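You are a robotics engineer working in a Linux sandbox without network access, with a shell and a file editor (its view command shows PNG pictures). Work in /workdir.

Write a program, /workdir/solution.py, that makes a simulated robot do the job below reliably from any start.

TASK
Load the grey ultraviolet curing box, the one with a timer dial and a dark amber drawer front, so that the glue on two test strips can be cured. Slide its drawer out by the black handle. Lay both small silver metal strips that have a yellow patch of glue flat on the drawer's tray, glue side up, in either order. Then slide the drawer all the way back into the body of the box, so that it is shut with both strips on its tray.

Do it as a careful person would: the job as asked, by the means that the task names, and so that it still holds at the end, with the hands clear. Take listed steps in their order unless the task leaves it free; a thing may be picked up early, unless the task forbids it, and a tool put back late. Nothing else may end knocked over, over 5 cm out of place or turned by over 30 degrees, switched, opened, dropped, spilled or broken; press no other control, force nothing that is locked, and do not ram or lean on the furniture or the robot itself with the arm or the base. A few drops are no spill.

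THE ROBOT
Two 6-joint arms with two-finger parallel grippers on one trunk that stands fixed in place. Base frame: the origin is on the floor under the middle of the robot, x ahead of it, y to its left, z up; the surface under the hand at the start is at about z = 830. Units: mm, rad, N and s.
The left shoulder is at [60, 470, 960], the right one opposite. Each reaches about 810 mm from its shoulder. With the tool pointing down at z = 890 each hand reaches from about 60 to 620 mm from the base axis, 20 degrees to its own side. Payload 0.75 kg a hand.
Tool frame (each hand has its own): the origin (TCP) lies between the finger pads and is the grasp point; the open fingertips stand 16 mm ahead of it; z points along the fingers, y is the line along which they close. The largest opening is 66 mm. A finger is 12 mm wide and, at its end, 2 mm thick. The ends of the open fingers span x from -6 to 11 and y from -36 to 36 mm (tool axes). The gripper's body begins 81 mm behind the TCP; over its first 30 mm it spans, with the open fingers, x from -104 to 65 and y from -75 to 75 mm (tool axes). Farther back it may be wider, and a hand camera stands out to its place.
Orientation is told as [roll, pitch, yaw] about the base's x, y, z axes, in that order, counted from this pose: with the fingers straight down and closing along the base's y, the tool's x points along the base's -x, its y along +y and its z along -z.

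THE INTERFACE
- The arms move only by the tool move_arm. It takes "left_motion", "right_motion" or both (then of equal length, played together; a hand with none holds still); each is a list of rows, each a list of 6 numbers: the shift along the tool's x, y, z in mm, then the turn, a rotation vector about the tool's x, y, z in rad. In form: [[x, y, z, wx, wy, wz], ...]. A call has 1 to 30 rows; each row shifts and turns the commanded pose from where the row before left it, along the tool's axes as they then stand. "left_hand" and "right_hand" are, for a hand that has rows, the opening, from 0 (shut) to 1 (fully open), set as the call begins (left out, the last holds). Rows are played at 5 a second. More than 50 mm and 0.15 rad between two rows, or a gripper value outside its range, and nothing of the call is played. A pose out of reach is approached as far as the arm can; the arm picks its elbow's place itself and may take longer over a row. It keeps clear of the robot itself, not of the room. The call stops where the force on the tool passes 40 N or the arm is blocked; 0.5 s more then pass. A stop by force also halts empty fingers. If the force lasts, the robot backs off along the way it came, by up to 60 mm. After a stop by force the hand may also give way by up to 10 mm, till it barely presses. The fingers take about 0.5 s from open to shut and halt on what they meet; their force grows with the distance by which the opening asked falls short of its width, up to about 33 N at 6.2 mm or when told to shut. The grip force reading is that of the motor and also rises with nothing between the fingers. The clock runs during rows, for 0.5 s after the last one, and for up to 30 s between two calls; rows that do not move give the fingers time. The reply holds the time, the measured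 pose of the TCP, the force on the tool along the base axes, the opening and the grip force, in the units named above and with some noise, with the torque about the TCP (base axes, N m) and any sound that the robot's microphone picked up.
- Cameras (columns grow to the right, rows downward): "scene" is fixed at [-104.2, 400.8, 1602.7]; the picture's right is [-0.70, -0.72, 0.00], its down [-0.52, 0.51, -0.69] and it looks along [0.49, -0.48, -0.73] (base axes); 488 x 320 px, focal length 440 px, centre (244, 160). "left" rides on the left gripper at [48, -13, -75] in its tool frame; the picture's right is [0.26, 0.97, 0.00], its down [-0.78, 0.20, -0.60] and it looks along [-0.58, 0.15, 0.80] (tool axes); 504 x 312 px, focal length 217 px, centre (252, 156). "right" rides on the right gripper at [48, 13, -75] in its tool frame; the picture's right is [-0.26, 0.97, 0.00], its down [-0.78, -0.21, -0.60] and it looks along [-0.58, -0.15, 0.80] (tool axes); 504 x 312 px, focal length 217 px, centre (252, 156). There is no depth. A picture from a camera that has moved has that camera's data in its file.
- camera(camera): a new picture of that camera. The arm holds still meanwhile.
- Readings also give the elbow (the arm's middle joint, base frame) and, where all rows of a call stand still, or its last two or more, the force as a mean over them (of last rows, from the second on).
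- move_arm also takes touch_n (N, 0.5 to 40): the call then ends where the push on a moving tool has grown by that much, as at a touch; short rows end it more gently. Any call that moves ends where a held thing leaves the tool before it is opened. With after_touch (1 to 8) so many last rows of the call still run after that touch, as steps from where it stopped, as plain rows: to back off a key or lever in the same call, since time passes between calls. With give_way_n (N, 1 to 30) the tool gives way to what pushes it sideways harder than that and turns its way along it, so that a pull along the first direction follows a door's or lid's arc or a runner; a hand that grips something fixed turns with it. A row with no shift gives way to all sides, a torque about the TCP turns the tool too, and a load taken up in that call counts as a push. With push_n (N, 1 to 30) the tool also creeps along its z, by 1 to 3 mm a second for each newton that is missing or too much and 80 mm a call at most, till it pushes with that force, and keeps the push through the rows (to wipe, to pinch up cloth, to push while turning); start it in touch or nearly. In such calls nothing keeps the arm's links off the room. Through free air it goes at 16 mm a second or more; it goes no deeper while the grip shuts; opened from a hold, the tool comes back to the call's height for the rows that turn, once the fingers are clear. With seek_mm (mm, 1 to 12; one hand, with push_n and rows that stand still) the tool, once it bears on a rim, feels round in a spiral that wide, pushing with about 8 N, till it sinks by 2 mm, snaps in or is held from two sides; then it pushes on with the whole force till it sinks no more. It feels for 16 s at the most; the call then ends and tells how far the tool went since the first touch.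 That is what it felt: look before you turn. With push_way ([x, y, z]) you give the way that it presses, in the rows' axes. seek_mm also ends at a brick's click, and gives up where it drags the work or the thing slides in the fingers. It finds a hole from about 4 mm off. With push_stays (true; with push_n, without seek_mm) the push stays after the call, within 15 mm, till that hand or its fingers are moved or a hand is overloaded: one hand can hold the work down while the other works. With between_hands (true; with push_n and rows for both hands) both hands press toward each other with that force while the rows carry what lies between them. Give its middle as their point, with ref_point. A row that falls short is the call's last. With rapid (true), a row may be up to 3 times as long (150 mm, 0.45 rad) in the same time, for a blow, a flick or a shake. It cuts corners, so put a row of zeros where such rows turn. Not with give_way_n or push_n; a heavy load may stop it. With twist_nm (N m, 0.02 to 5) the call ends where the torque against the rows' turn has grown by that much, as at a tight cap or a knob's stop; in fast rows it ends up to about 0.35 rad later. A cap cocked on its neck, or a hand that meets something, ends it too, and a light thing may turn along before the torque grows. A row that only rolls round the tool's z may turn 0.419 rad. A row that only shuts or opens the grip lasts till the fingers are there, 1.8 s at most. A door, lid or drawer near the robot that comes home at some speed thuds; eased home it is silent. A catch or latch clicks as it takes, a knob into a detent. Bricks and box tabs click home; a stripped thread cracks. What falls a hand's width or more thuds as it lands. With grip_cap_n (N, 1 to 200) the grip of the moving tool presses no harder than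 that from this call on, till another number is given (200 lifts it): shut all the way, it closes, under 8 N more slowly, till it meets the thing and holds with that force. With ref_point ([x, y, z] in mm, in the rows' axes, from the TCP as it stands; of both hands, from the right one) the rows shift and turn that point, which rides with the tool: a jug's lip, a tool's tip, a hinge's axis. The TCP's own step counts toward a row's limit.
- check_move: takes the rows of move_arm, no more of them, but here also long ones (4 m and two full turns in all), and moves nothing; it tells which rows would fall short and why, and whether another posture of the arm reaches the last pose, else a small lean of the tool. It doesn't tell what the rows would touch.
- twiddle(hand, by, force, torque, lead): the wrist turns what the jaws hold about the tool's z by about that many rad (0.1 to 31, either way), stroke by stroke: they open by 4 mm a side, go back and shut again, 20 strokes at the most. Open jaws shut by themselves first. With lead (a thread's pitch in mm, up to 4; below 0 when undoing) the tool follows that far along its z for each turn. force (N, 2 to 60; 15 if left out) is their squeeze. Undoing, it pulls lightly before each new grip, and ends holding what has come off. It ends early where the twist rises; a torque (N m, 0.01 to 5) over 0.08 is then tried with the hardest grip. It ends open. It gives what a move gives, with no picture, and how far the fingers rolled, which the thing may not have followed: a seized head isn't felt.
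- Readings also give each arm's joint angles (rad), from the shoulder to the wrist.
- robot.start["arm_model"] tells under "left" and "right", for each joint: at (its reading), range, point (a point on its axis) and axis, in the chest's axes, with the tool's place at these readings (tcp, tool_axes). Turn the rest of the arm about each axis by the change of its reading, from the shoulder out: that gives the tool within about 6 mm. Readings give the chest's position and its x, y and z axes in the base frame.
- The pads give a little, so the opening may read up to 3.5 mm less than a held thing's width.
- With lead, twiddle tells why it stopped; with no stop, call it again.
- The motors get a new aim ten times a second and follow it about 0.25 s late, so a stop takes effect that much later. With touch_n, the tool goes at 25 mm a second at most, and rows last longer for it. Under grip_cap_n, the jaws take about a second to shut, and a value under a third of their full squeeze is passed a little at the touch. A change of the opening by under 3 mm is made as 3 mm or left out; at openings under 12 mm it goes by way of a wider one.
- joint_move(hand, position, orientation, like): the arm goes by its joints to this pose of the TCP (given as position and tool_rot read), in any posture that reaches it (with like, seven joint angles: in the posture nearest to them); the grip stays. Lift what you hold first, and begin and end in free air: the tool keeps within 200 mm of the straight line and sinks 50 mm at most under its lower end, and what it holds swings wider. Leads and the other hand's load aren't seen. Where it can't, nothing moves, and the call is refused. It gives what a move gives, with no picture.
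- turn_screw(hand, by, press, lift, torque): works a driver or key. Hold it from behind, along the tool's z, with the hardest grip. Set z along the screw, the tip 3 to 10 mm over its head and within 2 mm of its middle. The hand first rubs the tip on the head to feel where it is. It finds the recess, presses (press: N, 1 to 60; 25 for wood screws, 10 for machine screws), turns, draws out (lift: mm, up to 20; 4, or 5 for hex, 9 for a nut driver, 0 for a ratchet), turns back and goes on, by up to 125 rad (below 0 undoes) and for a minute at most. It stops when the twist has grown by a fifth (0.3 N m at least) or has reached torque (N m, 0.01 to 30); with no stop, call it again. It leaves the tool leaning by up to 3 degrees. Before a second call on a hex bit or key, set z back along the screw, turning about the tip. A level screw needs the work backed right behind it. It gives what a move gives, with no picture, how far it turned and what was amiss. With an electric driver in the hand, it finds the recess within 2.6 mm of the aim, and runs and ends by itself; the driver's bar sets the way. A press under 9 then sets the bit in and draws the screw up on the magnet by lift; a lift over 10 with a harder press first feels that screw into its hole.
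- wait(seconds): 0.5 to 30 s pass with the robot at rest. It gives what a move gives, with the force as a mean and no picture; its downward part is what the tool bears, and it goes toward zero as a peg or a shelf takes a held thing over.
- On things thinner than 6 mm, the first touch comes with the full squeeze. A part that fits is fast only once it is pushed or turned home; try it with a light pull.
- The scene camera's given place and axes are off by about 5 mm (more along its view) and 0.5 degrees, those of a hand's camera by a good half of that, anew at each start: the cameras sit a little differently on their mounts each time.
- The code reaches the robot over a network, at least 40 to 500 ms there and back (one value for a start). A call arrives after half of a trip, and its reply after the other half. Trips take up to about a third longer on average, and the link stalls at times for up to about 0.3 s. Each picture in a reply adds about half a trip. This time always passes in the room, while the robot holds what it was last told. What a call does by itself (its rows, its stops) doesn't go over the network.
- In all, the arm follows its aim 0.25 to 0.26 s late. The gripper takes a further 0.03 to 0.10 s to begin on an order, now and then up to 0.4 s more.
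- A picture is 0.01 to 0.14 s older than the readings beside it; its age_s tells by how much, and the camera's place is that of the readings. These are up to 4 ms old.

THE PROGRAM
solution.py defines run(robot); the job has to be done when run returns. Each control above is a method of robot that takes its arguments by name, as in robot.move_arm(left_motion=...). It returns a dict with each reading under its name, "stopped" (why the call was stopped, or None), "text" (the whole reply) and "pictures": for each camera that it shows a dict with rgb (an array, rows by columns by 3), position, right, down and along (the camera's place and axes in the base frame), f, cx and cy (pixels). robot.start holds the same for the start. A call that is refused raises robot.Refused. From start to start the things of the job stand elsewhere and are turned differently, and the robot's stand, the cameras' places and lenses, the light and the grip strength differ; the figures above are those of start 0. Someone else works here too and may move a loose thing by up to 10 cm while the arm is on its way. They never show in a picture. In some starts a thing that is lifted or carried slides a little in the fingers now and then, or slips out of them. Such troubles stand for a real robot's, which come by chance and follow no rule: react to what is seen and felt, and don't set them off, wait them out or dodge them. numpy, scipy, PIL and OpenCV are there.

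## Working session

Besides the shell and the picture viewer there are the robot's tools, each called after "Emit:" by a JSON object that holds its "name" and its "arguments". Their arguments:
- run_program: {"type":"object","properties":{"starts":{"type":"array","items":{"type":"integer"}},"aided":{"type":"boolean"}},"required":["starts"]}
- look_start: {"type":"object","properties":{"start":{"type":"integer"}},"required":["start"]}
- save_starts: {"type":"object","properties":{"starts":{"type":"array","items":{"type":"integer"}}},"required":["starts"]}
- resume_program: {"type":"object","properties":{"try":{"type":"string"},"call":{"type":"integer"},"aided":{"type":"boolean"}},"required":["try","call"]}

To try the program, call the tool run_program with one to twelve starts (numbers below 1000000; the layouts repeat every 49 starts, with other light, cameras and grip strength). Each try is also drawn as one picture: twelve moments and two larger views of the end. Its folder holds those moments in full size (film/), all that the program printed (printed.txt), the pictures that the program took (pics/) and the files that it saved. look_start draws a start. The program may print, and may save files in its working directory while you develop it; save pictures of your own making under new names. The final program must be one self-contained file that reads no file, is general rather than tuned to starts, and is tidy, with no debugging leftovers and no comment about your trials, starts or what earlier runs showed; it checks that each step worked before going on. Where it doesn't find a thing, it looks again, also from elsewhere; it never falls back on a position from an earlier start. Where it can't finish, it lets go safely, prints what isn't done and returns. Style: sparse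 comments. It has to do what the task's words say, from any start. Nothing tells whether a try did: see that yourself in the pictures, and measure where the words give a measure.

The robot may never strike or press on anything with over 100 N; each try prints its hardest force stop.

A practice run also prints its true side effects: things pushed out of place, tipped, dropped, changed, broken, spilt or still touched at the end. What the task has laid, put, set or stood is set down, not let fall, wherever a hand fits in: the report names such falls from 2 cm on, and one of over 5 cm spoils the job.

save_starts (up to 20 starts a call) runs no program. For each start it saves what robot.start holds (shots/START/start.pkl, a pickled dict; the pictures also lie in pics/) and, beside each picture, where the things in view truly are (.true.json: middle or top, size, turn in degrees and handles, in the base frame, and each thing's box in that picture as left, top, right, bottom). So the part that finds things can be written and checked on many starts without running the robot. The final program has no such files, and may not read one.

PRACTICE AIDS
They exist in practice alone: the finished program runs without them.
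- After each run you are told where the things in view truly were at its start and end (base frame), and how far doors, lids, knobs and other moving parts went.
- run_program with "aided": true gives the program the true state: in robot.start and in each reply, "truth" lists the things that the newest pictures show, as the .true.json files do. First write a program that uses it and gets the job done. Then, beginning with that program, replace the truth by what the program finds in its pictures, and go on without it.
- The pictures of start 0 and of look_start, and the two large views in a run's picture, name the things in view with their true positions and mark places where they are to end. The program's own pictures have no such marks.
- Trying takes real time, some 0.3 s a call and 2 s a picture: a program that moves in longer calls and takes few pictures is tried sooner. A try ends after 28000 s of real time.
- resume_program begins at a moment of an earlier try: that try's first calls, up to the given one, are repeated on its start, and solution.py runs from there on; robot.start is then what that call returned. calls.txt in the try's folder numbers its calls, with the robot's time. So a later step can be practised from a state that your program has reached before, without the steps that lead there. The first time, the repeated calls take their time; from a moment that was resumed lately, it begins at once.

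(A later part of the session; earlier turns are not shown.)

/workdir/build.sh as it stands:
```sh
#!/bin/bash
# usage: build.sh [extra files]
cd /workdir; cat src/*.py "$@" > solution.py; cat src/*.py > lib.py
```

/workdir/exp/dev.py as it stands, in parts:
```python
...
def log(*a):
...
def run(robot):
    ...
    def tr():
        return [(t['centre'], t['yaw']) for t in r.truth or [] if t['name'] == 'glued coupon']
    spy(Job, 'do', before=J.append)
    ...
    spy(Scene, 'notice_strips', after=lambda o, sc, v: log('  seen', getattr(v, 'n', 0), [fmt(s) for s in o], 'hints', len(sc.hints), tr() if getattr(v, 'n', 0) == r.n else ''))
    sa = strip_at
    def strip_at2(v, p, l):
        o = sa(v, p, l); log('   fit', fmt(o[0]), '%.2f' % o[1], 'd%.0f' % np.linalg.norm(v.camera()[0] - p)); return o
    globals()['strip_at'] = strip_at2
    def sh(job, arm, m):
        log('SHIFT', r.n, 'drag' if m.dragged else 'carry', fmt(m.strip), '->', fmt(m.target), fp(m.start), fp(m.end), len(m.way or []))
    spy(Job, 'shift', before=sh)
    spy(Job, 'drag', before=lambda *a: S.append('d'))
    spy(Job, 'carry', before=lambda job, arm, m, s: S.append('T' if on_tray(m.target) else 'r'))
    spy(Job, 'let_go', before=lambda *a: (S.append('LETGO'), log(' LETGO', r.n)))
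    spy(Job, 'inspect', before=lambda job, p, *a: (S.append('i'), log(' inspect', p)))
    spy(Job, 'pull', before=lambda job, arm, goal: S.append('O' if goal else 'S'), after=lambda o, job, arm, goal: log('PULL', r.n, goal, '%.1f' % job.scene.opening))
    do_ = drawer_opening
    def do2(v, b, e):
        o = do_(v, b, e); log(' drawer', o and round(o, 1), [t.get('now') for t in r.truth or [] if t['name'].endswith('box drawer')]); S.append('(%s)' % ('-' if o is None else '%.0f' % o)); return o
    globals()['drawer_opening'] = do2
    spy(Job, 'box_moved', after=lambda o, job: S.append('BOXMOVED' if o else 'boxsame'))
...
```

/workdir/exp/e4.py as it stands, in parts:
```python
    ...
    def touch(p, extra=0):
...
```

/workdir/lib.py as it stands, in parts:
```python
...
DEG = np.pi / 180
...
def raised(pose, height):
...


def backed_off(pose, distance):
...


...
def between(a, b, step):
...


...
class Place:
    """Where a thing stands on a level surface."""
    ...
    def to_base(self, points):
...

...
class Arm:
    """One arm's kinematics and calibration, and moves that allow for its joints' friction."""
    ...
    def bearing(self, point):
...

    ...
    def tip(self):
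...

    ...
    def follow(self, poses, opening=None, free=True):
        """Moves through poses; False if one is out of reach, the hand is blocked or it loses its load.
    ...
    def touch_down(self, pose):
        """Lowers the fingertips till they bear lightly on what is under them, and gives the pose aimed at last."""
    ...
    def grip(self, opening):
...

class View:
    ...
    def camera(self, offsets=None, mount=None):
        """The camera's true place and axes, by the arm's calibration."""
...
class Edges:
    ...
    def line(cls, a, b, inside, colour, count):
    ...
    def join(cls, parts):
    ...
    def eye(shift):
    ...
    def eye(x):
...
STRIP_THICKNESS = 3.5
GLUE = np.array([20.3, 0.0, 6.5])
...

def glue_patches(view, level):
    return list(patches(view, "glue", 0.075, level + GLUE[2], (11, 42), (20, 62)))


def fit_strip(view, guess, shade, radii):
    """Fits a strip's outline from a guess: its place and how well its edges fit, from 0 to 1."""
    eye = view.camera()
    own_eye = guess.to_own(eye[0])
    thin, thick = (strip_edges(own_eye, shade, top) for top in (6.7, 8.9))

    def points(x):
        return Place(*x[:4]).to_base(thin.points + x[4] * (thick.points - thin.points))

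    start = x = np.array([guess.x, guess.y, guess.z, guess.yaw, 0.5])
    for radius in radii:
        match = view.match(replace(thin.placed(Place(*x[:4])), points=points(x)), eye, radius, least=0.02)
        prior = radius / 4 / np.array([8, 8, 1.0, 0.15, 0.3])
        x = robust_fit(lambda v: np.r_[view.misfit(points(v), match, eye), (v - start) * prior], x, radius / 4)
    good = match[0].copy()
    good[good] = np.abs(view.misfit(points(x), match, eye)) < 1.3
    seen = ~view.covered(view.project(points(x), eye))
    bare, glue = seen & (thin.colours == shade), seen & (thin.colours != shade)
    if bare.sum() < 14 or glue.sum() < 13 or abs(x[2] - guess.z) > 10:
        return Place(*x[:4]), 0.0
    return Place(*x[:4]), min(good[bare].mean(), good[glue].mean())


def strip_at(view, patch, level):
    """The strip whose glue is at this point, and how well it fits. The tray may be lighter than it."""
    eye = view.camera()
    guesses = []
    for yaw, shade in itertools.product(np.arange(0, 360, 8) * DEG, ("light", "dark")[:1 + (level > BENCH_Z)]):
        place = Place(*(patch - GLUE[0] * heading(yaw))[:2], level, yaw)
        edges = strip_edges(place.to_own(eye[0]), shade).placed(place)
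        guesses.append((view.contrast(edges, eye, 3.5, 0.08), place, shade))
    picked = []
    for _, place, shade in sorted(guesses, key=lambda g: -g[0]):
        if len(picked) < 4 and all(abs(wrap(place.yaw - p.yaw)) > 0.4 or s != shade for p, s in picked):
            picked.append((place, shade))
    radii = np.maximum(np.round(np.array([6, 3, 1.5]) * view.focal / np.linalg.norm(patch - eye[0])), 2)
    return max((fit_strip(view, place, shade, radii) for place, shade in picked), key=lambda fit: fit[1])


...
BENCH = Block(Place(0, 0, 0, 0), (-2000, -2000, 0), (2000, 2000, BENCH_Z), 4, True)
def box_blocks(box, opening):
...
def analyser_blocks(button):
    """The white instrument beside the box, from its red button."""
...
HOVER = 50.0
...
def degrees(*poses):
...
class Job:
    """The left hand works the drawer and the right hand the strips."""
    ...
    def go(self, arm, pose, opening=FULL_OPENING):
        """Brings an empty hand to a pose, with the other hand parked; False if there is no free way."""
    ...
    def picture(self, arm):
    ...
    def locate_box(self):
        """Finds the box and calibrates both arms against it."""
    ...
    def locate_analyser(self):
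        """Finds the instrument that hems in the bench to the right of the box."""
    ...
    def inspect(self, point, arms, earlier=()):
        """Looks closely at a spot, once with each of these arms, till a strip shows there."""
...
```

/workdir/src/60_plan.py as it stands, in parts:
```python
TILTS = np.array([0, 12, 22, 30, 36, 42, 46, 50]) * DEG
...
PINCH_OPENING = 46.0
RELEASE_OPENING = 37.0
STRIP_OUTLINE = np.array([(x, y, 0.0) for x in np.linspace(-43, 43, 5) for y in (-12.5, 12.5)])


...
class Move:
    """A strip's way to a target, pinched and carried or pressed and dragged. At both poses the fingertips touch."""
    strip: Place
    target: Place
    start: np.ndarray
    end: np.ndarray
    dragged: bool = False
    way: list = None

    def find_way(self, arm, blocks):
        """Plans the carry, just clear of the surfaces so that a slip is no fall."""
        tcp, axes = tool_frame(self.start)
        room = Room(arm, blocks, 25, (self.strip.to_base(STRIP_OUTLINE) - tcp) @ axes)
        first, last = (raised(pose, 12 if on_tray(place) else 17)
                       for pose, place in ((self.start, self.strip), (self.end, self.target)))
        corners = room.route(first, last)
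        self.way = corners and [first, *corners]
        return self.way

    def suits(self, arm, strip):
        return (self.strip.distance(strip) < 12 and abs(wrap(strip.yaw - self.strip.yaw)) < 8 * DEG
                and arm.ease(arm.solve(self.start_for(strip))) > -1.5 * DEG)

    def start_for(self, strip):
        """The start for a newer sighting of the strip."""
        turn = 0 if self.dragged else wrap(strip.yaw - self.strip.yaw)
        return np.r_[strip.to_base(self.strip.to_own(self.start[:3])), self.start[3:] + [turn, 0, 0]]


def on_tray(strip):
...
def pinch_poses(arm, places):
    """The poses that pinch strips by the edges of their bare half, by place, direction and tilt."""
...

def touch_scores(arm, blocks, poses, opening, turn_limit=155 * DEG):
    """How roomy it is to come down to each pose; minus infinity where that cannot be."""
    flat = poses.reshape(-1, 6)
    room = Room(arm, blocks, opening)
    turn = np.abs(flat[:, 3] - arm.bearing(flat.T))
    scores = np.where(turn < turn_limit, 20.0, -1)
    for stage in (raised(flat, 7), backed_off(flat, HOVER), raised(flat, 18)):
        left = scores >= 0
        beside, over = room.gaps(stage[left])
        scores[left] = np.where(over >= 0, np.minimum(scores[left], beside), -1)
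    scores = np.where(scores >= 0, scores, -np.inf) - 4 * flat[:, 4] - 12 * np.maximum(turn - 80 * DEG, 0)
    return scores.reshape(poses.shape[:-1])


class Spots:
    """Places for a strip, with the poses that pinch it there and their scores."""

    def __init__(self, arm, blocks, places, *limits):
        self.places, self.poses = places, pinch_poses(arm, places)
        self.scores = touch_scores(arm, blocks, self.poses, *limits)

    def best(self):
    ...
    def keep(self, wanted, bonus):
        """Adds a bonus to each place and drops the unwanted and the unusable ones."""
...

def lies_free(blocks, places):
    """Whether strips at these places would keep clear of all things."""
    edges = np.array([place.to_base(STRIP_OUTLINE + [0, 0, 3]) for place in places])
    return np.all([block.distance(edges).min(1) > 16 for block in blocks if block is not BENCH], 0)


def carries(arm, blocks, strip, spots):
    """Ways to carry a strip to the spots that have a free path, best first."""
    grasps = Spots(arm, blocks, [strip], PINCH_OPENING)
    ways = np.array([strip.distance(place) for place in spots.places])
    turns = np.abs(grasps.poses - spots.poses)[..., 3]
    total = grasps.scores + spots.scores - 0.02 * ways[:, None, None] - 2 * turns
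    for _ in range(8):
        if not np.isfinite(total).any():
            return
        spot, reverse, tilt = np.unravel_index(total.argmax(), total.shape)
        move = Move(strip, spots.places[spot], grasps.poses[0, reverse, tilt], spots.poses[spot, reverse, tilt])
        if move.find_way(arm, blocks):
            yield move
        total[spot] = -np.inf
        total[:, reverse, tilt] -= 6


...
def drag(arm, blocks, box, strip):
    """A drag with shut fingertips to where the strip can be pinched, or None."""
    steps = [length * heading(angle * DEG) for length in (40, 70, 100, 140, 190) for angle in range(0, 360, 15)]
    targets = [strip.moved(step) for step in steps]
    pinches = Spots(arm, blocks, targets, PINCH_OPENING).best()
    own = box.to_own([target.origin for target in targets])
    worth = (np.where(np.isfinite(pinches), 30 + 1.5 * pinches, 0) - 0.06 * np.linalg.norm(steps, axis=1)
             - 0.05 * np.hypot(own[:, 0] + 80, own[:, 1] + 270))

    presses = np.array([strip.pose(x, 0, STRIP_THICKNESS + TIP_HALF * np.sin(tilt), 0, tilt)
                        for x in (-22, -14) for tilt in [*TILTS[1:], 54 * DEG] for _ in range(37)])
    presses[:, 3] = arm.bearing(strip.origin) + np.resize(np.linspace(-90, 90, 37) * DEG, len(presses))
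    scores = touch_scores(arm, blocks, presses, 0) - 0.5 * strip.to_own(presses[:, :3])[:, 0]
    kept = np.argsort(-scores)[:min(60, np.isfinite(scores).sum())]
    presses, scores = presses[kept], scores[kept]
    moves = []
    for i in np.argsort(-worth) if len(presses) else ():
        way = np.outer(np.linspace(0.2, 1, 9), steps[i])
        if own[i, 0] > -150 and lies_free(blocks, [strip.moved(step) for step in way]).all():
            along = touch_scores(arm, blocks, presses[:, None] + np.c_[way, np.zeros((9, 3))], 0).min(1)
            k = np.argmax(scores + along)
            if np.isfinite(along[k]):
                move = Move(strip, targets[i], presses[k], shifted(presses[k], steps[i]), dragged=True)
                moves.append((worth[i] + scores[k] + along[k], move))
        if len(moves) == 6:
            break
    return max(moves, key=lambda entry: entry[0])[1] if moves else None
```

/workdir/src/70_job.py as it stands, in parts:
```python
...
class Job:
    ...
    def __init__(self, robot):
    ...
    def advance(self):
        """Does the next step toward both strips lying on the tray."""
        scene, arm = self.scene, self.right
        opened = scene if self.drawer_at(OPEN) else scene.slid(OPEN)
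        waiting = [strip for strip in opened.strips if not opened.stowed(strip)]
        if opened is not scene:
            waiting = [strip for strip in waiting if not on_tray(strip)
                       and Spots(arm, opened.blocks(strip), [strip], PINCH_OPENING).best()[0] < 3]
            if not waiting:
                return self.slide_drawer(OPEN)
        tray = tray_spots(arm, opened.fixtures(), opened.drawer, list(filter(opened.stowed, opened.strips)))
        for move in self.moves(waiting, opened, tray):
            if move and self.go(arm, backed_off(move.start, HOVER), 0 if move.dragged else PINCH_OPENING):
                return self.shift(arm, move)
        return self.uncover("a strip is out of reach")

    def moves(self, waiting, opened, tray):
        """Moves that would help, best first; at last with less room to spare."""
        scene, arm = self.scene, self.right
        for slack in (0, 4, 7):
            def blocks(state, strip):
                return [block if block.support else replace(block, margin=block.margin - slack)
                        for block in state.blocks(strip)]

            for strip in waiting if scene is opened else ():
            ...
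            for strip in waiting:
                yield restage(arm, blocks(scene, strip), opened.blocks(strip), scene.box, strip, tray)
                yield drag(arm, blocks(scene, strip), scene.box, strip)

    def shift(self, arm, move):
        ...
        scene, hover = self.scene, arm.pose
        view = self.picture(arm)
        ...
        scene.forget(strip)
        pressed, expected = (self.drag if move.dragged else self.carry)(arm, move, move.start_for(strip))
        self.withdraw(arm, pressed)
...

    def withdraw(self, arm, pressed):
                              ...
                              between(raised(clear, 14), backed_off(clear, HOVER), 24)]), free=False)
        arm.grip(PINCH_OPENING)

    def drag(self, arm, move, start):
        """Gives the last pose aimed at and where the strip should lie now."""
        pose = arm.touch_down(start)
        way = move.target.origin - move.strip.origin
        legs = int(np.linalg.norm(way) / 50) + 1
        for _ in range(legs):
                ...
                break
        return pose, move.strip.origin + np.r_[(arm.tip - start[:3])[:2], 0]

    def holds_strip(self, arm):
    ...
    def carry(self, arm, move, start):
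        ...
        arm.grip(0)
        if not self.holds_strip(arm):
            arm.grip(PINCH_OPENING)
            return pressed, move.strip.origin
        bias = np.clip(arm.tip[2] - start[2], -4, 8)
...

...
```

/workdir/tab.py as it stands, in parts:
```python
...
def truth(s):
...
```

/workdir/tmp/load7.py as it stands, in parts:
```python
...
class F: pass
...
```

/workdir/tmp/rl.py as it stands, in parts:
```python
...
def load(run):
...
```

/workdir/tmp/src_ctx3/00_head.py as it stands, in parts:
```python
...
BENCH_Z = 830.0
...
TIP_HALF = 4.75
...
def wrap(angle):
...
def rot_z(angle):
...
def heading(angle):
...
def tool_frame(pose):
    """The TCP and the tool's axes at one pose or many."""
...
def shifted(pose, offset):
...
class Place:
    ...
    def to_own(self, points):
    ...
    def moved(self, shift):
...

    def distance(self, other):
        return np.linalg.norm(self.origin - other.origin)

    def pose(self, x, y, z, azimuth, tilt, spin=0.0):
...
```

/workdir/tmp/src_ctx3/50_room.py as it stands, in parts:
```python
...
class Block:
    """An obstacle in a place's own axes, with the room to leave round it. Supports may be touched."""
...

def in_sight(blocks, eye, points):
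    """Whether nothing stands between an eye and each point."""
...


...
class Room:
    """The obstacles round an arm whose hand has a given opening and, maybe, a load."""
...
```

```bash
cd /workdir && grep -h "EXP\|touch\|SHIFT" runs/019_start4/log.txt runs/019_start6/log.txt | cut -c1-230
```

```text
SHIFT 19 drag (633 -124 830 53) -> (605 -96 830 53) [620 -142 837 -24 50 0] [591 -114 837 -24 50 0] 0
  touch 28 aim 5 [-1.9  1.9  4. ] [0.9, 1.3, 4.9]
EXP 0 pressed [1.  2.7 3.9] [-10.3, -9.1, 10.2] lead [-0.   1.5  0.5  0.2 -0.4  0.2] band [-2.  -0.6  0.8  0.5] [[533.0, -91.0, 834.0], [636.0, -124.0, 835.0]]
EXP 0 0.25 [-5.7  8.   4.6] [-14.4, -15.9, 9.5] lead [ 0.1  1.1  0.7  0.2 -0.1  0.7] band [-2.  -0.6  0.8  0.5] [[533.0, -91.0, 834.0], [636.0, -124.0, 835.0]]
EXP 0 0.5 [-10.6   9.7   0. ] [3.7, -1.5, 5.7] lead [ 0.6  0.8  0.7  0.4 -0.2  0.7] band [-2.  -0.6  0.8  0.5] [[533.0, -91.0, 834.0], [637.0, -124.0, 835.0]]
EXP 0 1 [-21.7  18.7   0.2] [-12.9, -20.8, 6.8] lead [ 1.2  1.2 -0.3  0.2 -0.1  0.6] band [-2.  -0.6  0.8  0.5] [[533.0, -91.0, 834.0], [637.0, -124.0, 835.0]]
SHIFT 44 drag (630 -121 830 54) -> (596 -101 830 54) [617 -138 837 -24 46 0] [583 -118 837 -24 46 0] 0
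  touch 51 aim 1 [ 1.1 -0.9  3.8] [-3.8, -2.4, 6.4]
EXP 1 pressed [5.2 0.6 3. ] [-8.2, -7.2, 12.4] lead [-0.   2.   0.7  0.6 -0.3  0.7] band [-2.  -0.6  0.8  0.5] [[533.0, -91.0, 834.0], [637.0, -124.0, 835.0]]
EXP 1 0.25 [-6.7  8.6  0.2] [13.7, 13.4, -0.9] lead [ 0.1 -0.9  0.8 -0.3  0.2  0.4] band [-2.  -0.6  0.8  0.5] [[533.0, -91.0, 834.0], [637.0, -125.0, 835.0]]
EXP 1 0.5 [-10.    8.5  -0.3] [22.8, 16.1, -2.0] lead [ 0.6 -1.3  1.5  0.1  0.1  0.5] band [-2.  -0.6  0.8  0.5] [[533.0, -91.0, 834.0], [637.0, -125.0, 835.0]]
EXP 1 1 [-25.6  15.6   0.6] [19.8, 14.8, -2.6] lead [ 0.9 -1.3  1.5  0.3 -0.2  0.6] band [-2.  -0.6  0.8  0.5] [[533.0, -91.0, 834.0], [637.0, -125.0, 835.0]]
SHIFT 67 drag (631 -121 830 54) -> (596 -101 830 54) [618 -139 837 -24 46 0] [583 -119 837 -24 46 0] 0
  touch 74 aim 1 [0.4 1.  4. ] [3.1, 3.3, 7.3]
EXP 2 pressed [2.5 1.6 4.3] [3.2, 4.1, 9.7] lead [ 0.1  1.4  0.6  0.5 -0.3 -0. ] band [-2.  -0.6  0.8  0.5] [[533.0, -91.0, 834.0], [637.0, -125.0, 835.0]]
EXP 2 0.25 [-5.6 -1.5  4.9] [21.1, 20.5, -1.9] lead [ 0.  -1.   0.   0.3 -0.1 -0.4] band [-2.  -0.6  0.8  0.5] [[533.0, -91.0, 834.0], [637.0, -125.0, 835.0]]
EXP 2 0.5 [-11.6  -4.9   3.9] [18.6, 19.1, -2.3] lead [ 0.  -1.2  0.3  0.3 -0.1 -0.1] band [-1.9 -0.6  0.8  0.5] [[533.0, -91.0, 834.0], [637.0, -125.0, 835.0]]
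EXP 2 1 [-24.9 -12.4  -0. ] [20.0, 18.3, -5.5] lead [-0.  -1.6  0.6  0.3 -0.3 -0.3] band [-1.9 -0.6  0.8  0.5] [[533.0, -91.0, 834.0], [637.0, -125.0, 835.0]]
SHIFT 17 drag (669 -121 830 -155) -> (640 -93 830 -155) [681 -115 837 -5 54 0] [653 -87 837 -5 54 0] 0
  touch 25 aim 3 [1.4 0.1 2.3] [8.3, 7.5, 6.1]
EXP 0 pressed [3.6 1.4 2.3] [-19.0, -15.0, 11.5] lead [-0.1  1.   1.2 -0.  -0.3  0.7] band [-2.  -0.6  0.8  0.5] [[530.0, -84.0, 834.0], [662.0, -120.0, 835.0]]
EXP 0 0.25 [-4.5 10.1  2. ] [18.3, 15.8, 0.5] lead [ 0.1 -1.1  1.8 -0.3 -0.1  0.7] band [-2.  -0.6  0.8  0.5] [[530.0, -84.0, 834.0], [662.0, -120.0, 835.0]]
EXP 0 0.5 [-11.9  14.   -2.3] [13.2, 9.9, -5.7] lead [ 0.4 -1.9  0.9 -0.5  0.3  0.7] band [-2.  -0.6  0.8  0.5] [[530.0, -84.0, 834.0], [662.0, -120.0, 835.0]]
EXP 0 1 [-24.8  25.1  -2.1] [24.9, 18.9, -7.1] lead [ 0.6 -1.9  0.8 -0.3  0.1  0.8] band [-2.  -0.6  0.8  0.5] [[530.0, -84.0, 834.0], [662.0, -120.0, 835.0]]
SHIFT 42 drag (667 -119 830 -155) -> (647 -85 830 -155) [687 -110 837 -0 54 0] [667 -75 837 -0 54 0] 0
```

```bash
cd /workdir && ./build.sh exp/dev.py && cat > tmp/z1.py <<'EOF'
from rl import *
import lib,inspect
src0=inspect.getsource(lib.fit_strip)
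def variant(zp,dz):
    g=dict(lib.__dict__); exec(src0.replace("[8, 8, 1.0, 0.15, 0.3]",f"[8, 8, {zp}, 0.15, 0.3]"),g); exec(inspect.getsource(lib.strip_at),g); exec(inspect.getsource(lib.patches),g); exec(inspect.getsource(lib.glue_patches),g)
    def f(v,t,level):
        ps=[p for p in g['glue_patches'](v,level+dz) if np.linalg.norm(p[:2]-t.to_base(GLUE)[:2])<35]
        if not ps: return None
        return g['strip_at'](v,ps[0],level+dz) if level>840 or dz==0 else (lambda r:r)(sa(g,v,ps[0],level+dz))
    return f
def sa(g,v,p,l):
    old=g['BENCH_Z']; g['BENCH_Z']=l; r=g['strip_at'](v,p,l); g['BENCH_Z']=old; return r
VS=[variant(1.0,0),variant(1.0,3),variant(3.0,3)]
for run in sys.argv[1:]:
    A,V=load(run); print(run,'box',V[max(V)].scene.box); k=0
    for n,v in V.items():
        if v.name!='right' or n<14: continue
        for t in v.truth:
            if t['name']!='glued coupon': continue
            c=t['centre']; level=830 if c[2]<850 else 862; T=Place(c[0],c[1],level,t['yaw']*DEG); eye=v.camera()[0]; d=np.linalg.norm(eye-T.origin)
            if d>340: continue
            rs=[f(v,T,level) for f in VS]
            if not any(r and r[1]>.6 for r in rs): continue
            k+=1
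            if k>11: break
            print(f' {n:3d} d{d:4.0f} el{np.degrees(np.arcsin((eye[2]-level)/d)):3.0f}',' | '.join('        -          ' if not r else '%4.0f %4.0f %4.1f q%.2f'%(r[0].x-T.x,r[0].y-T.y,r[0].z-level,r[1]) for r in rs))
EOF
cd tmp && cd .. && OMP_NUM_THREADS=1 python tmp/z1.py 018_start27 018_start39 018_start6 018_start44 018_start43 016_start48
```

```text
018_start27 box Place(x=np.float64(564.4089568316718), y=np.float64(153.10629179023738), z=0, yaw=np.float64(0.020130175220400195))
  16 d 211 el 23   20   -2 -3.7 q1.00 |   21   -2 -3.9 q1.00 |   21   -2 -3.9 q1.00
  18 d 126 el 24   12   -2  0.1 q0.71 |   12   -2  0.3 q0.71 |   12   -2  0.3 q0.71
  34 d 277 el 47    1    7  4.5 q1.00 |    1    7  3.5 q1.00 |    0    6  4.8 q1.00
  40 d 330 el 34    4    6 -2.0 q1.00 |    7    6 -3.6 q1.00 |    7    6 -3.8 q1.00
  44 d 232 el 18   45  -13 -0.3 q0.68 |   48  -13 -1.1 q0.62 |   59  -11 -4.6 q0.68
  46 d 133 el 23   15   -3  1.0 q0.92 |   12   -3  2.2 q1.00 |   13   -3  1.9 q1.00
  48 d 121 el 27   12   -2  0.8 q0.71 |    8   -3  2.9 q0.73 |    9   -3  2.6 q0.75
  58 d 142 el 24   15   -3  0.2 q0.79 |   12   -4  2.2 q1.00 |   12   -4  1.8 q1.00
018_start39 box Place(x=np.float64(457.9431021778091), y=np.float64(150.64646393743178), z=0, yaw=np.float64(-0.015421419958180372))
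  14 d 331 el 41   -6   -1 -0.8 q1.00 |   -6   -1 -1.0 q1.00 |   -6   -1 -1.1 q1.00
  18 d 260 el 30   -9    0  3.5 q1.00 |   -9    0  3.5 q1.00 |  -10    0  3.9 q1.00
  20 d 133 el 26   -3   -1  0.4 q1.00 |   -4   -1  0.5 q1.00 |   -4   -1  0.5 q1.00
  37 d 134 el 29   -2   -0  0.6 q1.00 |   -2   -0  0.7 q1.00 |   -2   -0  0.7 q1.00
  39 d 149 el 28   -6    3  1.8 q0.77 |  -40   17  4.6 q0.17 |  -40   16  5.7 q0.12
  41 d 146 el 25   -5    2  2.0 q0.76 |   -7    1  3.0 q0.77 |   -6    2  2.6 q0.77
  55 d 152 el 27   -9   -1  5.1 q0.77 |   -8   -0  4.6 q0.77 |   -8   -0  4.6 q0.77
  57 d 148 el 34   -8    1  4.9 q0.77 |   -8    1  4.6 q0.77 |   -8    1  4.7 q0.77
  68 d 152 el 36   -8    0  5.2 q0.77 |   -8    0  5.2 q0.77 |   -8    0  5.2 q0.77
  70 d 144 el 35   -6    2  1.6 q0.75 |   -6    2  2.5 q0.77 |   -6    2  2.2 q0.77
  79 d 148 el 37    0    2  0.5 q1.00 |    0    2  0.5 q1.00 |   -0    2  0.6 q1.00
018_start6 box Place(x=np.float64(564.9964118364027), y=np.float64(199.01867715706715), z=0, yaw=np.float64(-0.004495943622238976))
  14 d 322 el 46   11   -0 -6.5 q0.82 |   11    0 -6.7 q1.00 |   11   -0 -6.8 q0.82
  16 d 243 el 34    6   -1  0.0 q1.00 |    5   -1  0.5 q1.00 |    6   -1  0.3 q1.00
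  18 d 138 el 23    7   -2  0.4 q0.96 |    6   -1  0.7 q0.96 |    6   -1  0.6 q0.96
  27 d 170 el 18    8   -1 -0.0 q0.96 |    6   -1  0.5 q0.95 |    6   -1  0.4 q0.96
  30 d 275 el 47    5    0 -0.4 q0.91 |    5    0 -0.3 q1.00 |    5    0 -0.6 q0.95
  33 d 130 el 24    7   -1  0.4 q0.96 |    6   -1  0.7 q0.96 |    6   -1  0.7 q0.96
  43 d 157 el 20    6   -2  0.4 q0.96 |    6   -1  0.6 q0.96 |    6   -1  0.6 q0.96
  45 d 135 el 24    6   -1  0.2 q0.96 |    6   -1  0.5 q0.96 |    6   -1  0.4 q0.96
  54 d 169 el 19    7   -2  0.3 q0.96 |    6   -2  0.6 q0.95 |    6   -2  0.5 q0.95
  56 d 135 el 25    6   -1  0.3 q0.96 |    5   -1  0.6 q0.96 |    6   -1  0.5 q0.96
  66 d 170 el 19    7   -2  0.3 q0.96 |    6   -2  0.5 q0.96 |    6   -2  0.4 q0.96
018_start44 box Place(x=np.float64(563.2717888384104), y=np.float64(196.84374202377788), z=0, yaw=np.float64(-0.015478883364878992))
  18 d 242 el 57    0   -1 -0.0 q1.00 |    0   -1  0.2 q1.00 |    0   -1  0.1 q1.00
  18 d 223 el 65   -0   -2 -0.2 q1.00 |   -0   -2 -0.1 q1.00 |   -0   -2 -0.4 q1.00
  20 d 127 el 58    2   -1 -0.2 q1.00 |    2   -1 -0.1 q1.00 |    2   -1 -0.2 q1.00
  45 d 132 el 59   -3   -2 -1.7 q1.00 |   -3   -2 -1.8 q1.00 |   -3   -2 -1.9 q1.00
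  62 d 139 el 25    7   -2  1.1 q1.00 |    7   -2  1.1 q1.00 |    7   -2  1.1 q1.00
  62 d 160 el 22    7   -2  2.4 q1.00 |    6   -2  2.6 q1.00 |    6   -2  2.6 q1.00
  65 d 227 el 60   -1   -2 -0.8 q1.00 |   -1   -2 -1.0 q1.00 |   -1   -2 -1.1 q1.00
  65 d 219 el 64   -0   -1  0.0 q1.00 |   -0   -1  0.5 q1.00 |   -0   -1  0.3 q1.00
  90 d 170 el 24    4    5 -0.5 q0.77 |    4    5 -0.5 q0.77 |    4    5 -0.4 q0.77
  93 d 157 el 26    8   -2  0.4 q1.00 |    8   -2  0.5 q1.00 |    8   -2  0.5 q1.00
 111 d 162 el 28    2    4 -0.9 q0.77 |    2    4 -1.0 q0.77 |    2    4 -1.0 q0.77
018_start43 box Place(x=np.float64(562.5277849061692), y=np.float64(96.55783444415196), z=0, yaw=np.float64(-0.014564092464564547))
  16 d 221 el 67   -3   -1 -0.3 q1.00 |   -3   -1 -0.3 q1.00 |   -3   -1 -0.5 q1.00
  18 d 129 el 27   -4   -4 -0.3 q0.67 |   -7   -1  2.6 q0.71 |   -7   -2  2.5 q0.71
  29 d 169 el 23   -2   -5 -0.1 q1.00 |   -2   -5 -0.1 q1.00 |   -2   -5 -0.1 q1.00
  29 d 139 el 28   -3   -2  0.7 q0.73 |   -5   -1  2.5 q0.73 |   -5   -1  1.9 q0.73
  47 d 156 el 34   -2   -4 -0.6 q1.00 |   -2   -5 -0.6 q1.00 |   -2   -5 -0.6 q1.00
  47 d 129 el 43    0   -3  0.5 q1.00 |   -0   -3  0.8 q0.95 |   -0   -3  0.7 q1.00
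  66 d 132 el 42    2   -1 -0.9 q0.92 |    2   -1 -1.0 q0.92 |    2   -1 -1.1 q0.92
  69 d 158 el 38   -0   -3  0.3 q1.00 |   -0   -3  0.5 q1.00 |   -0   -3  0.4 q1.00
  90 d 162 el 39    2    0 -1.1 q0.96 |   -1   -4  2.8 q0.50 |   -0   -3  2.2 q0.58
  93 d 213 el 35    3    4 -2.6 q0.86 |    3    5 -2.7 q0.86 |    3    5 -2.8 q0.86
016_start48 box Place(x=np.float64(411.42111039167827), y=np.float64(141.76584652115466), z=0, yaw=np.float64(-0.03529624113265736))
  14 d 330 el 43    2   -6 -6.4 q1.00 |    3   -6 -6.6 q1.00 |    3   -6 -6.6 q1.00
  16 d 231 el 33    4   -6  0.4 q1.00 |    4   -6  1.0 q1.00 |    4   -6  0.8 q1.00
  21 d 330 el 48   -3    0  3.3 q1.00 |   -3    0  3.3 q1.00 |   -3   -0  3.9 q1.00
  31 d 176 el 34    1   -4  2.0 q1.00 |    1   -5  2.4 q1.00 |    1   -4  2.2 q1.00
  45 d 162 el 43   -1   -3  1.1 q1.00 |   -1   -3  1.3 q1.00 |   -1   -3  1.2 q1.00
  68 d 172 el 43   -0   -2 -0.3 q0.92 |   -0   -2 -0.3 q0.92 |   -0   -2 -0.3 q0.92
  71 d 136 el 54   -7    0  4.4 q0.82 |   -7    0  4.2 q0.82 |   -7    0  4.4 q0.82
  86 d 147 el 47   -0   -3 -0.8 q0.81 |    0   -3 -1.3 q0.81 |    0   -3 -1.5 q0.82
  86 d 127 el 58   -2   -1 -0.1 q0.92 |   -2   -1  0.0 q0.88 |   -2   -1 -0.1 q0.92
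```

```bash
cd /workdir
python - <<'EOF'
def sub(path, a, b):
    s = open(path).read()
    assert s.count(a) == 1, (path, s.count(a), a)
    open(path, 'w').write(s.replace(a, b))
sub('src/00_head.py','''    def distance(self, other):''','''    def turned(self, angle, pivot):
        """This place turned about a point in its own axes."""
        return Place(*(self.to_base(pivot) - rot_z(self.yaw + angle) @ pivot), self.yaw + angle)

    def distance(self, other):''')
sub('src/50_room.py','''def in_sight(''','''def glue_block(strip):
    return Block(strip, (4, -12.5, -5), (40, 12.5, 10), 3, True)


def in_sight(''')
p='src/60_plan.py'
sub(p,'''RELEASE_OPENING = 37.0
''','''RELEASE_OPENING = 37.0
SKEWS = np.array([0, 15, -15, 30, -30, 45, -45]) * DEG
''')
sub(p,'''    """A strip's way to a target, pinched and carried or pressed and dragged. At both poses the fingertips touch."""
    strip: Place
    target: Place
    start: np.ndarray
    end: np.ndarray
    dragged: bool = False
    way: list = None

    def find_way(self, arm, blocks):
        """Plans the carry, just clear of the surfaces so that a slip is no fall."""
        tcp, axes = tool_frame(self.start)
        room = Room(arm, blocks, 25, (self.strip.to_base(STRIP_OUTLINE) - tcp) @ axes)
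''','''    """A strip's way to a target, carried or, with no opening, dragged. At both poses the fingertips touch."""
    strip: Place
    target: Place
    start: np.ndarray
    end: np.ndarray
    opening: float = 0.0
    way: list = None

    def find_way(self, arm, blocks, held):
        """Plans the carry, just clear of the surfaces so that a slip is no fall."""
        tcp, axes = tool_frame(self.start)
        room = Room(arm, blocks, 25, (held.to_base(STRIP_OUTLINE) - tcp) @ axes)
''')
sub(p,'''        turn = 0 if self.dragged else wrap(strip.yaw - self.strip.yaw)
''','''        turn = wrap(strip.yaw - self.strip.yaw) if self.opening == PINCH_OPENING else 0
''')
sub(p,'''    def __init__(self, arm, blocks, places, *limits):
        self.places, self.poses = places, pinch_poses(arm, places)
        self.scores = touch_scores(arm, blocks, self.poses, *limits)
''','''    def __init__(self, arm, blocks, places, opening=PINCH_OPENING, turn_limit=155 * DEG):
        self.places, self.poses, self.opening = places, pinch_poses(arm, places), opening
        self.scores = touch_scores(arm, blocks, self.poses, opening, turn_limit)
''')
s=open(p).read()
s=s[:s.index('def carries(')]+'''def grasps(arm, blocks, strip):
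    """The pinches of a strip, best first. Wider fingers may come askew: their closing turns it into line."""
    pinches = [Spots(arm, blocks + [glue_block(strip)], [strip.turned(skew, (-20, 0, 0))],
                     PINCH_OPENING + 24 * abs(skew)) for skew in SKEWS]
    return sorted((pinch for pinch in pinches if np.isfinite(pinch.best()[0])),
                  key=lambda pinch: 0.5 * pinch.opening - pinch.best()[0])


def carries(arm, blocks, strip, spots, grasp=None):
    """Ways to carry a strip to the spots that have a free path, best first."""
    grasp = grasp or Spots(arm, blocks, [strip])
    ways = np.array([strip.distance(place) for place in spots.places])
    turns = np.abs(grasp.poses - spots.poses)[..., 3]
    total = grasp.scores + spots.scores - 0.02 * ways[:, None, None] - 2 * turns
    for _ in range(8):
        if not np.isfinite(total).any():
            return
        spot, reverse, tilt = np.unravel_index(total.argmax(), total.shape)
        move = Move(strip, spots.places[spot], grasp.poses[0, reverse, tilt], spots.poses[spot, reverse, tilt],
                    grasp.opening)
        if move.find_way(arm, blocks, grasp.places[0]):
            yield move
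        total[spot] = -np.inf
        total[:, reverse, tilt] -= 6


def restage(arm, blocks, open_blocks, box, strip, tray):
    """A carry to a place on the bench from which the strip can go to the tray, or None."""
    places = [Place(*box.to_base([x, -y, BENCH_Z]), box.yaw + yaw * DEG)
              for x in range(-130, -9, 30) for y in range(210, 331, 30) for yaw in range(0, 360, 15)]
    spots = Spots(arm, open_blocks, places)
    onward = spots.scores + tray.scores.max(0, initial=-np.inf)
    spots.keep(lies_free(open_blocks, places), 1.5 * onward.max((1, 2)))
    return next((move for grasp in grasps(arm, blocks, strip) for move in carries(arm, blocks, strip, spots, grasp)
                 if next(carries(arm, open_blocks, move.target, tray), None)), None)


def drag(arm, blocks, box, strip):
    """A pull with shut fingertips to where the strip can be pinched, or None.

    Hooking an edge, which also turns the strip, is surer than pressing on its top, which reaches farther.
    """
    moves = []
    for side in (-1, 1):
        pulls = [(length, heading(strip.yaw + angle * DEG))
                 for length in (25, 47) for angle in np.array([-25, 0, 25]) - 90 * side]
        targets = [strip.turned(0.018 * side * length, (-24, 12.5 * side, 0)).moved(length * way)
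                   for length, way in pulls]
        steps = [(length + 8) * way for length, way in pulls]
        moves += scored_drags(arm, blocks, box, strip, [(-24, 26 * side, 0)], steps, targets)
    if not moves:
        steps = [length * heading(angle * DEG) for length in (40, 70, 100, 140) for angle in range(0, 360, 15)]
        contacts = [(x, y, STRIP_THICKNESS) for x, y in ((-22, 0), (-12, 0), (-32, -4), (-32, 4))]
        moves = scored_drags(arm, blocks, box, strip, contacts, steps, [strip.moved(step) for step in steps])
    return max(moves, key=lambda entry: entry[0])[1] if moves else None


def scored_drags(arm, blocks, box, strip, contacts, steps, targets):
    """Of the steps that would help, the best few that can be made from one of these contacts."""
    own = box.to_own([place.origin for place in (strip, *targets)])
    remote = np.hypot(own[:, 0] + 80, own[:, 1] + 270)
    pinches = np.max([Spots(arm, blocks, [target.turned(skew, (-20, 0, 0)) for target in targets]).best()
                      - 12 * abs(skew) for skew in SKEWS[[0, 3, 4]]], 0)
    worth = np.where(np.isfinite(pinches), 45 + pinches, 0) + 0.1 * (remote[0] - remote[1:])

    presses = np.array([strip.pose(x, y, z + TIP_HALF * np.sin(tilt), 0, tilt)
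                        for x, y, z in contacts for tilt in [*TILTS[1:], 54 * DEG] for _ in range(37)])
    presses[:, 3] = arm.bearing(strip.origin) + np.resize(np.linspace(-90, 90, 37) * DEG, len(presses))
    scores = touch_scores(arm, blocks + [glue_block(strip)], presses, 0, np.pi)
    scores -= 0.4 * np.linalg.norm(strip.to_own(presses[:, :3]) - contacts[0], axis=1)
    kept = np.argsort(-scores)[:min(60, np.isfinite(scores).sum())]
    presses, scores = presses[kept], scores[kept]
    moves = []
    for i in np.argsort(-worth) if len(presses) else ():
        way = np.outer(np.linspace(0.2, 1, 9), steps[i])
        passing = [targets[i].moved((share - 1) * (targets[i].origin - strip.origin)) for share in (0.4, 0.7, 1)]
        if len(moves) < 6 and worth[i] > 1 and own[i + 1, 0] > -150 and lies_free(blocks, passing, 6).all():
            along = touch_scores(arm, blocks, presses[:, None] + np.c_[way, np.zeros((9, 3))], 0, np.pi).min(1)
            k = np.argmax(scores + along)
            if np.isfinite(along[k]):
                move = Move(strip, targets[i], presses[k], shifted(presses[k], steps[i]))
                moves.append((worth[i] + scores[k] + along[k], move))
    return moves
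'''
open(p,'w').write(s)
sub(p,"def touch_scores(arm, blocks, poses, opening, turn_limit=155 * DEG):","def touch_scores(arm, blocks, poses, opening, turn_limit=np.pi):")
s=open(p).read().replace("presses, 0, np.pi)","presses, 0)").replace("np.zeros((9, 3))], 0, np.pi)","np.zeros((9, 3))], 0)"); open(p,'w').write(s)
sub(p,"def lies_free(blocks, places):","def lies_free(blocks, places, room=16):")
sub(p,"min(1) > 16 for","min(1) > room for")
p='src/70_job.py'
s=open(p).read().replace("0 if move.dragged else PINCH_OPENING","move.opening").replace("(self.drag if move.dragged else self.carry)","(self.carry if move.opening else self.drag)").replace("[strip], PINCH_OPENING).best()","[strip]).best()"); open(p,'w').write(s)
sub(p,'''                yield restage(arm, blocks(scene, strip), opened.blocks(strip), scene.box, strip, tray)
''','''                yield restage(arm, blocks(scene, strip), opened.blocks(strip), scene.box, strip, tray)
            for strip in waiting:
''')
sub(p,"        way = move.target.origin - move.strip.origin\n","        way = (move.end - move.start)[:3]\n")
sub(p,"        return pose, move.strip.origin + np.r_[(arm.tip - start[:3])[:2], 0]\n","        return pose, move.target.origin\n")
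sub(p,'''        if not self.holds_strip(arm):
            arm.grip(PINCH_OPENING)
''','''        if not self.holds_strip(arm):
            arm.grip(move.opening)
''')
sub(p,'''        arm.grip(PINCH_OPENING)

    def drag''','''        arm.grip(max(arm.width, PINCH_OPENING))

    def drag''')
s=open('exp/dev.py').read().replace("'drag' if m.dragged else 'carry'","'open%.0f' % m.opening").replace("S.append('T' if on_tray(m.target) else 'r')","S.append('T' if on_tray(m.target) else 'r' if m.opening < 47 else 'k%.0f' % ((m.opening - 46) / 24 / DEG))").replace("before=lambda *a: S.append('d'))","before=lambda job, arm, m, s: S.append('h' if abs(m.strip.to_own(m.start[:3])[1]) > 15 else 'd'))"); open('exp/dev.py','w').write(s)
EOF
./build.sh exp/dev.py; cat tmp/c1.py
```

```text
from load7 import *
from multiprocessing import Pool
def desc(m,box):
    if m is None: return 'NONE'
    o=box.to_own(m.target.origin); return '%s t%d>(%d,%d,%d)'%('drag' if m.dragged else 'r' if abs(wrap(m.start[3]-m.strip.yaw))>1 else 'f',round(np.degrees(m.start[4])),o[0],o[1],round(np.degrees(m.end[3])))
def one(s):
    t0=time.time(); r=F(); r.start=pickle.load(open(f'shots/{s}/start.pkl','rb')); R=Arm(r,'right')
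    T=tab.truth(s); h=T['ultraviolet curing box drawer']['handles'][0]; box=Place(h[0],h[1],0,0); an=Place(h[0]+5,h[1]-450,0,0)
    S=[Place(*c['centre'][:2],830,np.radians(c['yaw'])) for c in T['coupons']]
    base=lambda d:[BENCH]+box_blocks(box,d)+analyser_blocks(an); dr=drawer_place(box,199); out=[]; laid=[]
    for i,st in enumerate(S):
        oth=[strip_block(o) for o in S[i+1:]+laid]; bl=base(199)+oth; b0=base(0)+oth; txt=''
        tray=tray_spots(R,base(199),dr,laid)
        for k in range(4):
            m=next(carries(R,bl,st,tray),None)
            if m: break
            m1=restage(R,b0,bl,box,st,tray) or drag(R,b0,box,st); txt+=desc(m1,box)+' '
            if not m1: break
            st=m1.target
        txt+='T:'+desc(m,box)
        if m: laid.append(m.target); txt+=' room%.0f'%tray_room(dr,m.target)
        out.append(txt)
    return f'{s} {int(h[0])},{int(h[1])} '+' | '.join(out)+(' gap%.0f'%apart(laid[:1],laid[1:])[0,0] if len(laid)==2 else '')+' %.0fs'%(time.time()-t0)
if __name__=='__main__':
    with Pool(2) as p:
        for l in p.imap(one,[int(a) for a in sys.argv[1:]] or range(49)): print(l)
```

```bash
cd /workdir && sed -i "s/'drag' if m.dragged else 'r' if abs(wrap(m.start\[3\]-m.strip.yaw))>1 else 'f'/('HOOK' if abs(m.strip.to_own(m.start[:3])[1])>15 else 'TOP') if not m.opening else 'k%.0f'%((m.opening-46)\/24\/DEG) if m.opening>47 else 'r'/" tmp/c1.py && OMP_NUM_THREADS=1 PYTHONDONTWRITEBYTECODE=1 python tmp/c1.py | grep -E "k[0-9]|HOOK|TOP|NONE"
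```

```text
0 460,150 r t12>(-100,-240,-45) T:r t30>(-101,-70,110) room28 | TOP t30>(-47,-164,54) r t36>(-130,-210,90) T:r t50>(-29,-52,70) room40 gap49 4s
3 460,100 HOOK t36>(117,-221,37) T:r t30>(-29,-70,50) room30 | HOOK t54>(216,-229,7) T:r t36>(-93,-25,100) room49 gap49 3s
4 560,200 r t12>(-70,-300,15) T:r t50>(-37,-70,70) room28 | TOP t46>(-45,-254,-24) T:r t42>(-101,-82,90) room18 gap52 1s
6 560,200 T:r t50>(-37,-70,70) room28 | TOP t54>(-33,-283,-5) r t22>(-130,-330,150) T:r t46>(-93,-76,90) room24 gap44 1s
9 510,150 T:r t22>(-93,-62,90) room38 | TOP t54>(-66,-289,-43) T:r t30>(-29,-70,60) room29 gap45 2s
12 510,150 k30 t22>(-40,-240,15) T:r t36>(-29,-62,60) room34 | r t42>(-10,-300,-30) T:r t46>(-101,-70,110) room28 gap41 9s
20 510,100 T:r t22>(-77,-25,80) room65 | k30 t46>(-10,-240,0) T:r t46>(-29,-70,50) room30 gap48 4s
23 560,100 T:r t36>(-29,-62,60) room34 | k15 t30>(-70,-210,75) T:r t50>(-77,-25,90) room72 gap43 2s
24 510,100 T:r t12>(-101,-62,100) room36 | TOP t50>(55,-246,49) k45 t50>(-10,-270,0) T:r t36>(-29,-62,60) room34 gap47 4s
27 560,150 k15 t30>(-130,-300,150) T:r t46>(-101,-62,100) room36 | TOP t54>(20,-289,14) T:r t42>(-37,-62,70) room36 gap44 4s
28 510,150 TOP t54>(-37,-285,-44) T:r t30>(-29,-70,50) room30 | T:r t36>(-109,-62,100) room33 gap49 4s
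30 460,150 k45 t50>(-40,-240,15) T:r t36>(-61,-25,50) room62 | T:r t46>(-29,-70,50) room30 gap55 4s
32 510,150 T:r t46>(-29,-70,50) room30 | k30 t22>(-130,-300,150) T:r t30>(-109,-62,100) room33 gap49 6s
33 510,150 k15 t0>(-70,-240,75) T:r t36>(-29,-62,60) room34 | HOOK t50>(99,-304,-2) T:r t42>(-93,-25,100) room49 gap50 3s
34 560,150 k30 t30>(-130,-300,150) T:r t46>(-101,-62,100) room36 | T:r t50>(-29,-70,60) room29 gap47 2s
39 460,150 T:r t36>(-61,-25,50) room62 | TOP t50>(184,-231,28) k30 t46>(-10,-240,15) T:r t46>(-29,-70,50) room30 gap55 4s
41 510,200 k45 t36>(-10,-270,15) T:r t50>(-29,-62,70) room36 | T:r t42>(-101,-70,100) room28 gap53 2s
42 560,0 T:r t22>(-37,-70,40) room34 | k45 t42>(-70,-240,60) T:r t12>(-93,-40,50) room33 gap57 10s
43 560,100 T:r t36>(-29,-62,60) room34 | TOP t50>(-12,-317,-36) T:r t46>(-101,-70,110) room28 gap41 4s
45 460,100 T:r t42>(-37,-70,40) room34 | k45 t50>(-100,-210,75) T:r t22>(-101,-25,100) room41 gap43 5s
46 460,150 T:r t30>(-101,-70,110) room28 | k45 t46>(-10,-330,-45) T:r t50>(-29,-25,50) room30 gap51 5s
48 410,150 T:r t22>(-93,-25,100) room49 | HOOK t46>(237,-255,31) T:r t36>(-29,-62,60) room34 gap50 3s
```

```bash
cd /workdir && cat > tmp/c2.py <<'EOF'
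from load7 import *
def one(s,i):
    r=F(); r.start=pickle.load(open(f'shots/{s}/start.pkl','rb')); R=Arm(r,'right')
    T=tab.truth(s); h=T['ultraviolet curing box drawer']['handles'][0]; box=Place(h[0],h[1],0,0); an=Place(h[0]+5,h[1]-450,0,0)
    S=[Place(*c['centre'][:2],830,np.radians(c['yaw'])) for c in T['coupons']]
    b0=[BENCH]+box_blocks(box,0)+analyser_blocks(an); st=S[i]
    print(s,'rel',box.to_own(st.origin)[:2],'yaw %.0f'%np.degrees(st.yaw),'bearing %.0f'%np.degrees(R.bearing(st.origin)),'dist %.0f'%np.hypot(*(st.origin-R.shoulder)[:2]))
    for nm,c,op in (('pinch',(-20,0,0),60),('hook+',(-24,26,0),0),('hook-',(-24,-26,0),0),('top',(-22,0,3.5),0)):
        az=np.arange(-90,91,5); P=np.array([[np.r_[st.to_base(c)+[0,0,TIP_HALF*np.sin(t)],a*DEG,t,0] for t in [*TILTS,54*DEG]] for a in az])
        sc=touch_scores(R,b0,P,op); sg=touch_scores(R,b0+[glue_block(st)],P,op)
        ok=az[np.isfinite(sc.max(1))]; okg=az[np.isfinite(sg.max(1))]
        print('   ',nm,(ok.min(),ok.max(),round(sc.max())) if len(ok) else None,'glue',(okg.min(),okg.max()) if len(okg) else None, 'tilts',np.degrees(np.array([*TILTS,54*DEG])[np.isfinite(sc.max(0))]).round())
np.set_printoptions(legacy='1.25')
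for s,i in ((0,1),(4,1),(6,1),(9,1),(24,1),(27,1),(28,0),(39,1),(43,1)): one(s,i)
EOF
OMP_NUM_THREADS=1 python tmp/c2.py
```

```text
0 rel [-47. -24.] yaw 101 bearing 59 dist 693
    pinch (10, 80, 17) glue (40, 80) tilts [30. 36. 42. 46. 50. 54.]
    hook+ (0, 90, 17) glue (0, 90) tilts [22. 30. 36. 42. 46. 50. 54.]
    hook- (10, 55, 12) glue (10, 55) tilts [36. 42. 46. 50. 54.]
    top (5, 80, 17) glue (5, 80) tilts [30. 36. 42. 46. 50. 54.]
4 rel [  76. -324.] yaw 53 bearing 31 dist 672
    pinch (-30, -25, -1) glue None tilts [36. 42. 46. 50. 54.]
    hook+ (-30, -5, 13) glue (-30, -5) tilts [22. 30. 36. 42. 46. 50. 54.]
    hook- (-30, -30, -3) glue (-30, -30) tilts [46. 50. 54.]
    top (-30, -20, 7) glue (-30, -20) tilts [30. 36. 42. 46. 50. 54.]
6 rel [ 102. -320.] yaw -155 bearing 30 dist 696
    pinch (-5, 0, 0) glue (-5, 0) tilts [46. 50. 54.]
    hook+ None glue None tilts []
    hook- (0, 15, 4) glue (0, 15) tilts [42. 46. 50. 54.]
    top (-5, 0, 0) glue (-5, 0) tilts [46. 50. 54.]
9 rel [  55. -359.] yaw 23 bearing 27 dist 568
    pinch (-65, -50, 2) glue None tilts [42. 46. 50. 54.]
    hook+ (-70, 0, 17) glue (-70, 0) tilts [12. 22. 30. 36. 42. 46. 50. 54.]
    hook- None glue None tilts []
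    top (-65, -20, 16) glue (-65, -20) tilts [42. 46. 50. 54.]
24 rel [ 191. -210.] yaw -40 bearing 29 dist 735
    pinch (40, 55, 2) glue None tilts [46. 50. 54.]
    hook+ None glue None tilts []
    hook- (30, 60, 11) glue (30, 60) tilts [36. 42. 46. 50.]
    top (40, 55, 4) glue (40, 55) tilts [46. 50. 54.]
27 rel [ 156. -253.] yaw -38 bearing 29 dist 752
    pinch (10, 40, 3) glue (10, 25) tilts [46. 50. 54.]
    hook+ None glue None tilts []
    hook- (-5, 35, 11) glue (-5, 35) tilts [36. 42. 46. 50. 54.]
    top (10, 40, 4) glue (10, 40) tilts [46. 50. 54.]
28 rel [  84. -355.] yaw 20 bearing 26 dist 596
    pinch (-60, -40, 4) glue (-40, -40) tilts [42. 46. 50. 54.]
    hook+ (-60, -20, 17) glue (-60, -20) tilts [22. 30. 36. 42. 46. 50. 54.]
    hook- None glue None tilts []
    top (-60, -30, 16) glue (-60, -30) tilts [42. 46. 50. 54.]
39 rel [ 219. -211.] yaw 175 bearing 33 dist 742
    pinch (30, 35, -3) glue (30, 35) tilts [54.]
    hook+ (10, 30, 3) glue (10, 30) tilts [46. 50. 54.]
    hook- None glue None tilts []
    top (25, 35, -1) glue (25, 35) tilts [54.]
43 rel [ 123. -354.] yaw 148 bearing 19 dist 659
    pinch None glue None tilts []
    hook+ None glue None tilts []
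    hook- (-25, -25, 1) glue (-25, -25) tilts [46. 50. 54.]
    top (-35, -35, 0) glue (-35, -35) tilts [50. 54.]
```

```bash
cd /workdir && cat > exp/e8.py <<'EOF'


def exp_do(self):
    self.locate_box(); self.locate_analyser()
    arm = self.right
    def truth():
        ts = [t for t in self.robot.truth if t['name'] == 'glued coupon']
        t = min(ts, key=lambda t: np.hypot(t['centre'][0] - last[0], t['centre'][1] - last[1]))
        last[:] = t['centre'][:2]
        return Place(*t['centre'][:2], 830, t['yaw'] * DEG)
    last = [533, -91]
    # az, tilt, spin, opening, press, direction
    trials = [(0, 30, 0, 0, 9, -1), (0, 46, 0, 0, 9, -1), (0, 46, 0, 0, 9, 1), (-24, 46, 0, 0, 9, -1), (-24, 46, 0, 0, 25, -1), (0, 46, 0, 0, 25, 1), (0, 46, 10, 0, 12, -1), (0, 46, -10, 0, 12, 1),
              (0, 12, 0, 0, 12, -1), (0, 12, 0, 0, 12, 1), (10, 46, 0, 10, 12, -1), (10, 46, 0, 0, 40, -1), (10, 46, 0, 0, 40, 1)]
    for az, tilt, spin, op, press, sg in trials:
        s = truth(); tilt *= DEG
        start = np.r_[s.to_base([-21 - 11 * sg, 0, 3.5 + TIP_HALF * np.sin(tilt)]), az * DEG, tilt, spin * DEG]
        if not self.go(arm, backed_off(start, HOVER), op):
            log('EXP noway'); continue
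        self.picture(arm); s1 = truth()
        if s1.distance(s) > 5:
            s = s1; start[:3] = s.to_base([-21 - 11 * sg, 0, 3.5 + TIP_HALF * np.sin(tilt)]); self.go(arm, backed_off(start, HOVER), op)
        pose = arm.touch_down(start); t0 = arm.tip
        pressed = np.r_[pose[:2], arm.tip[2] - press, pose[3:]]
        arm.follow([pressed, pressed], free=False); t1 = arm.tip; f1 = arm.reply['right_contact_force']
        pose = shifted(pressed, sg * 22 * heading(s.yaw))
        arm.follow(between(pressed, pose, 5), free=False); t2 = arm.tip; f2 = arm.reply['right_contact_force']
        self.picture(arm); s2 = truth()
        log('EXP', az, round(tilt / DEG), spin, op, press, sg, 'touch', t0 - start[:3], 'press', t1 - t0, 'Fz', f1[2], 'drag', t2 - t1, 'Fz', f2[2], 'strip', (s2.origin - s.origin)[:2], round(wrap(s2.yaw - s.yaw) / DEG), 'lead', np.degrees(arm.command - arm.joints)[1:3])
        clear = np.r_[pose[:2], arm.tip[2], pose[3:]]
        arm.follow(np.vstack([between(pose, raised(clear, 14), 6), between(raised(clear, 14), backed_off(clear, HOVER), 24)]), free=False)
        self.picture(arm)
Job.do = exp_do
EOF
./build.sh exp/dev.py exp/e8.py
```

```text
(no output)
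```

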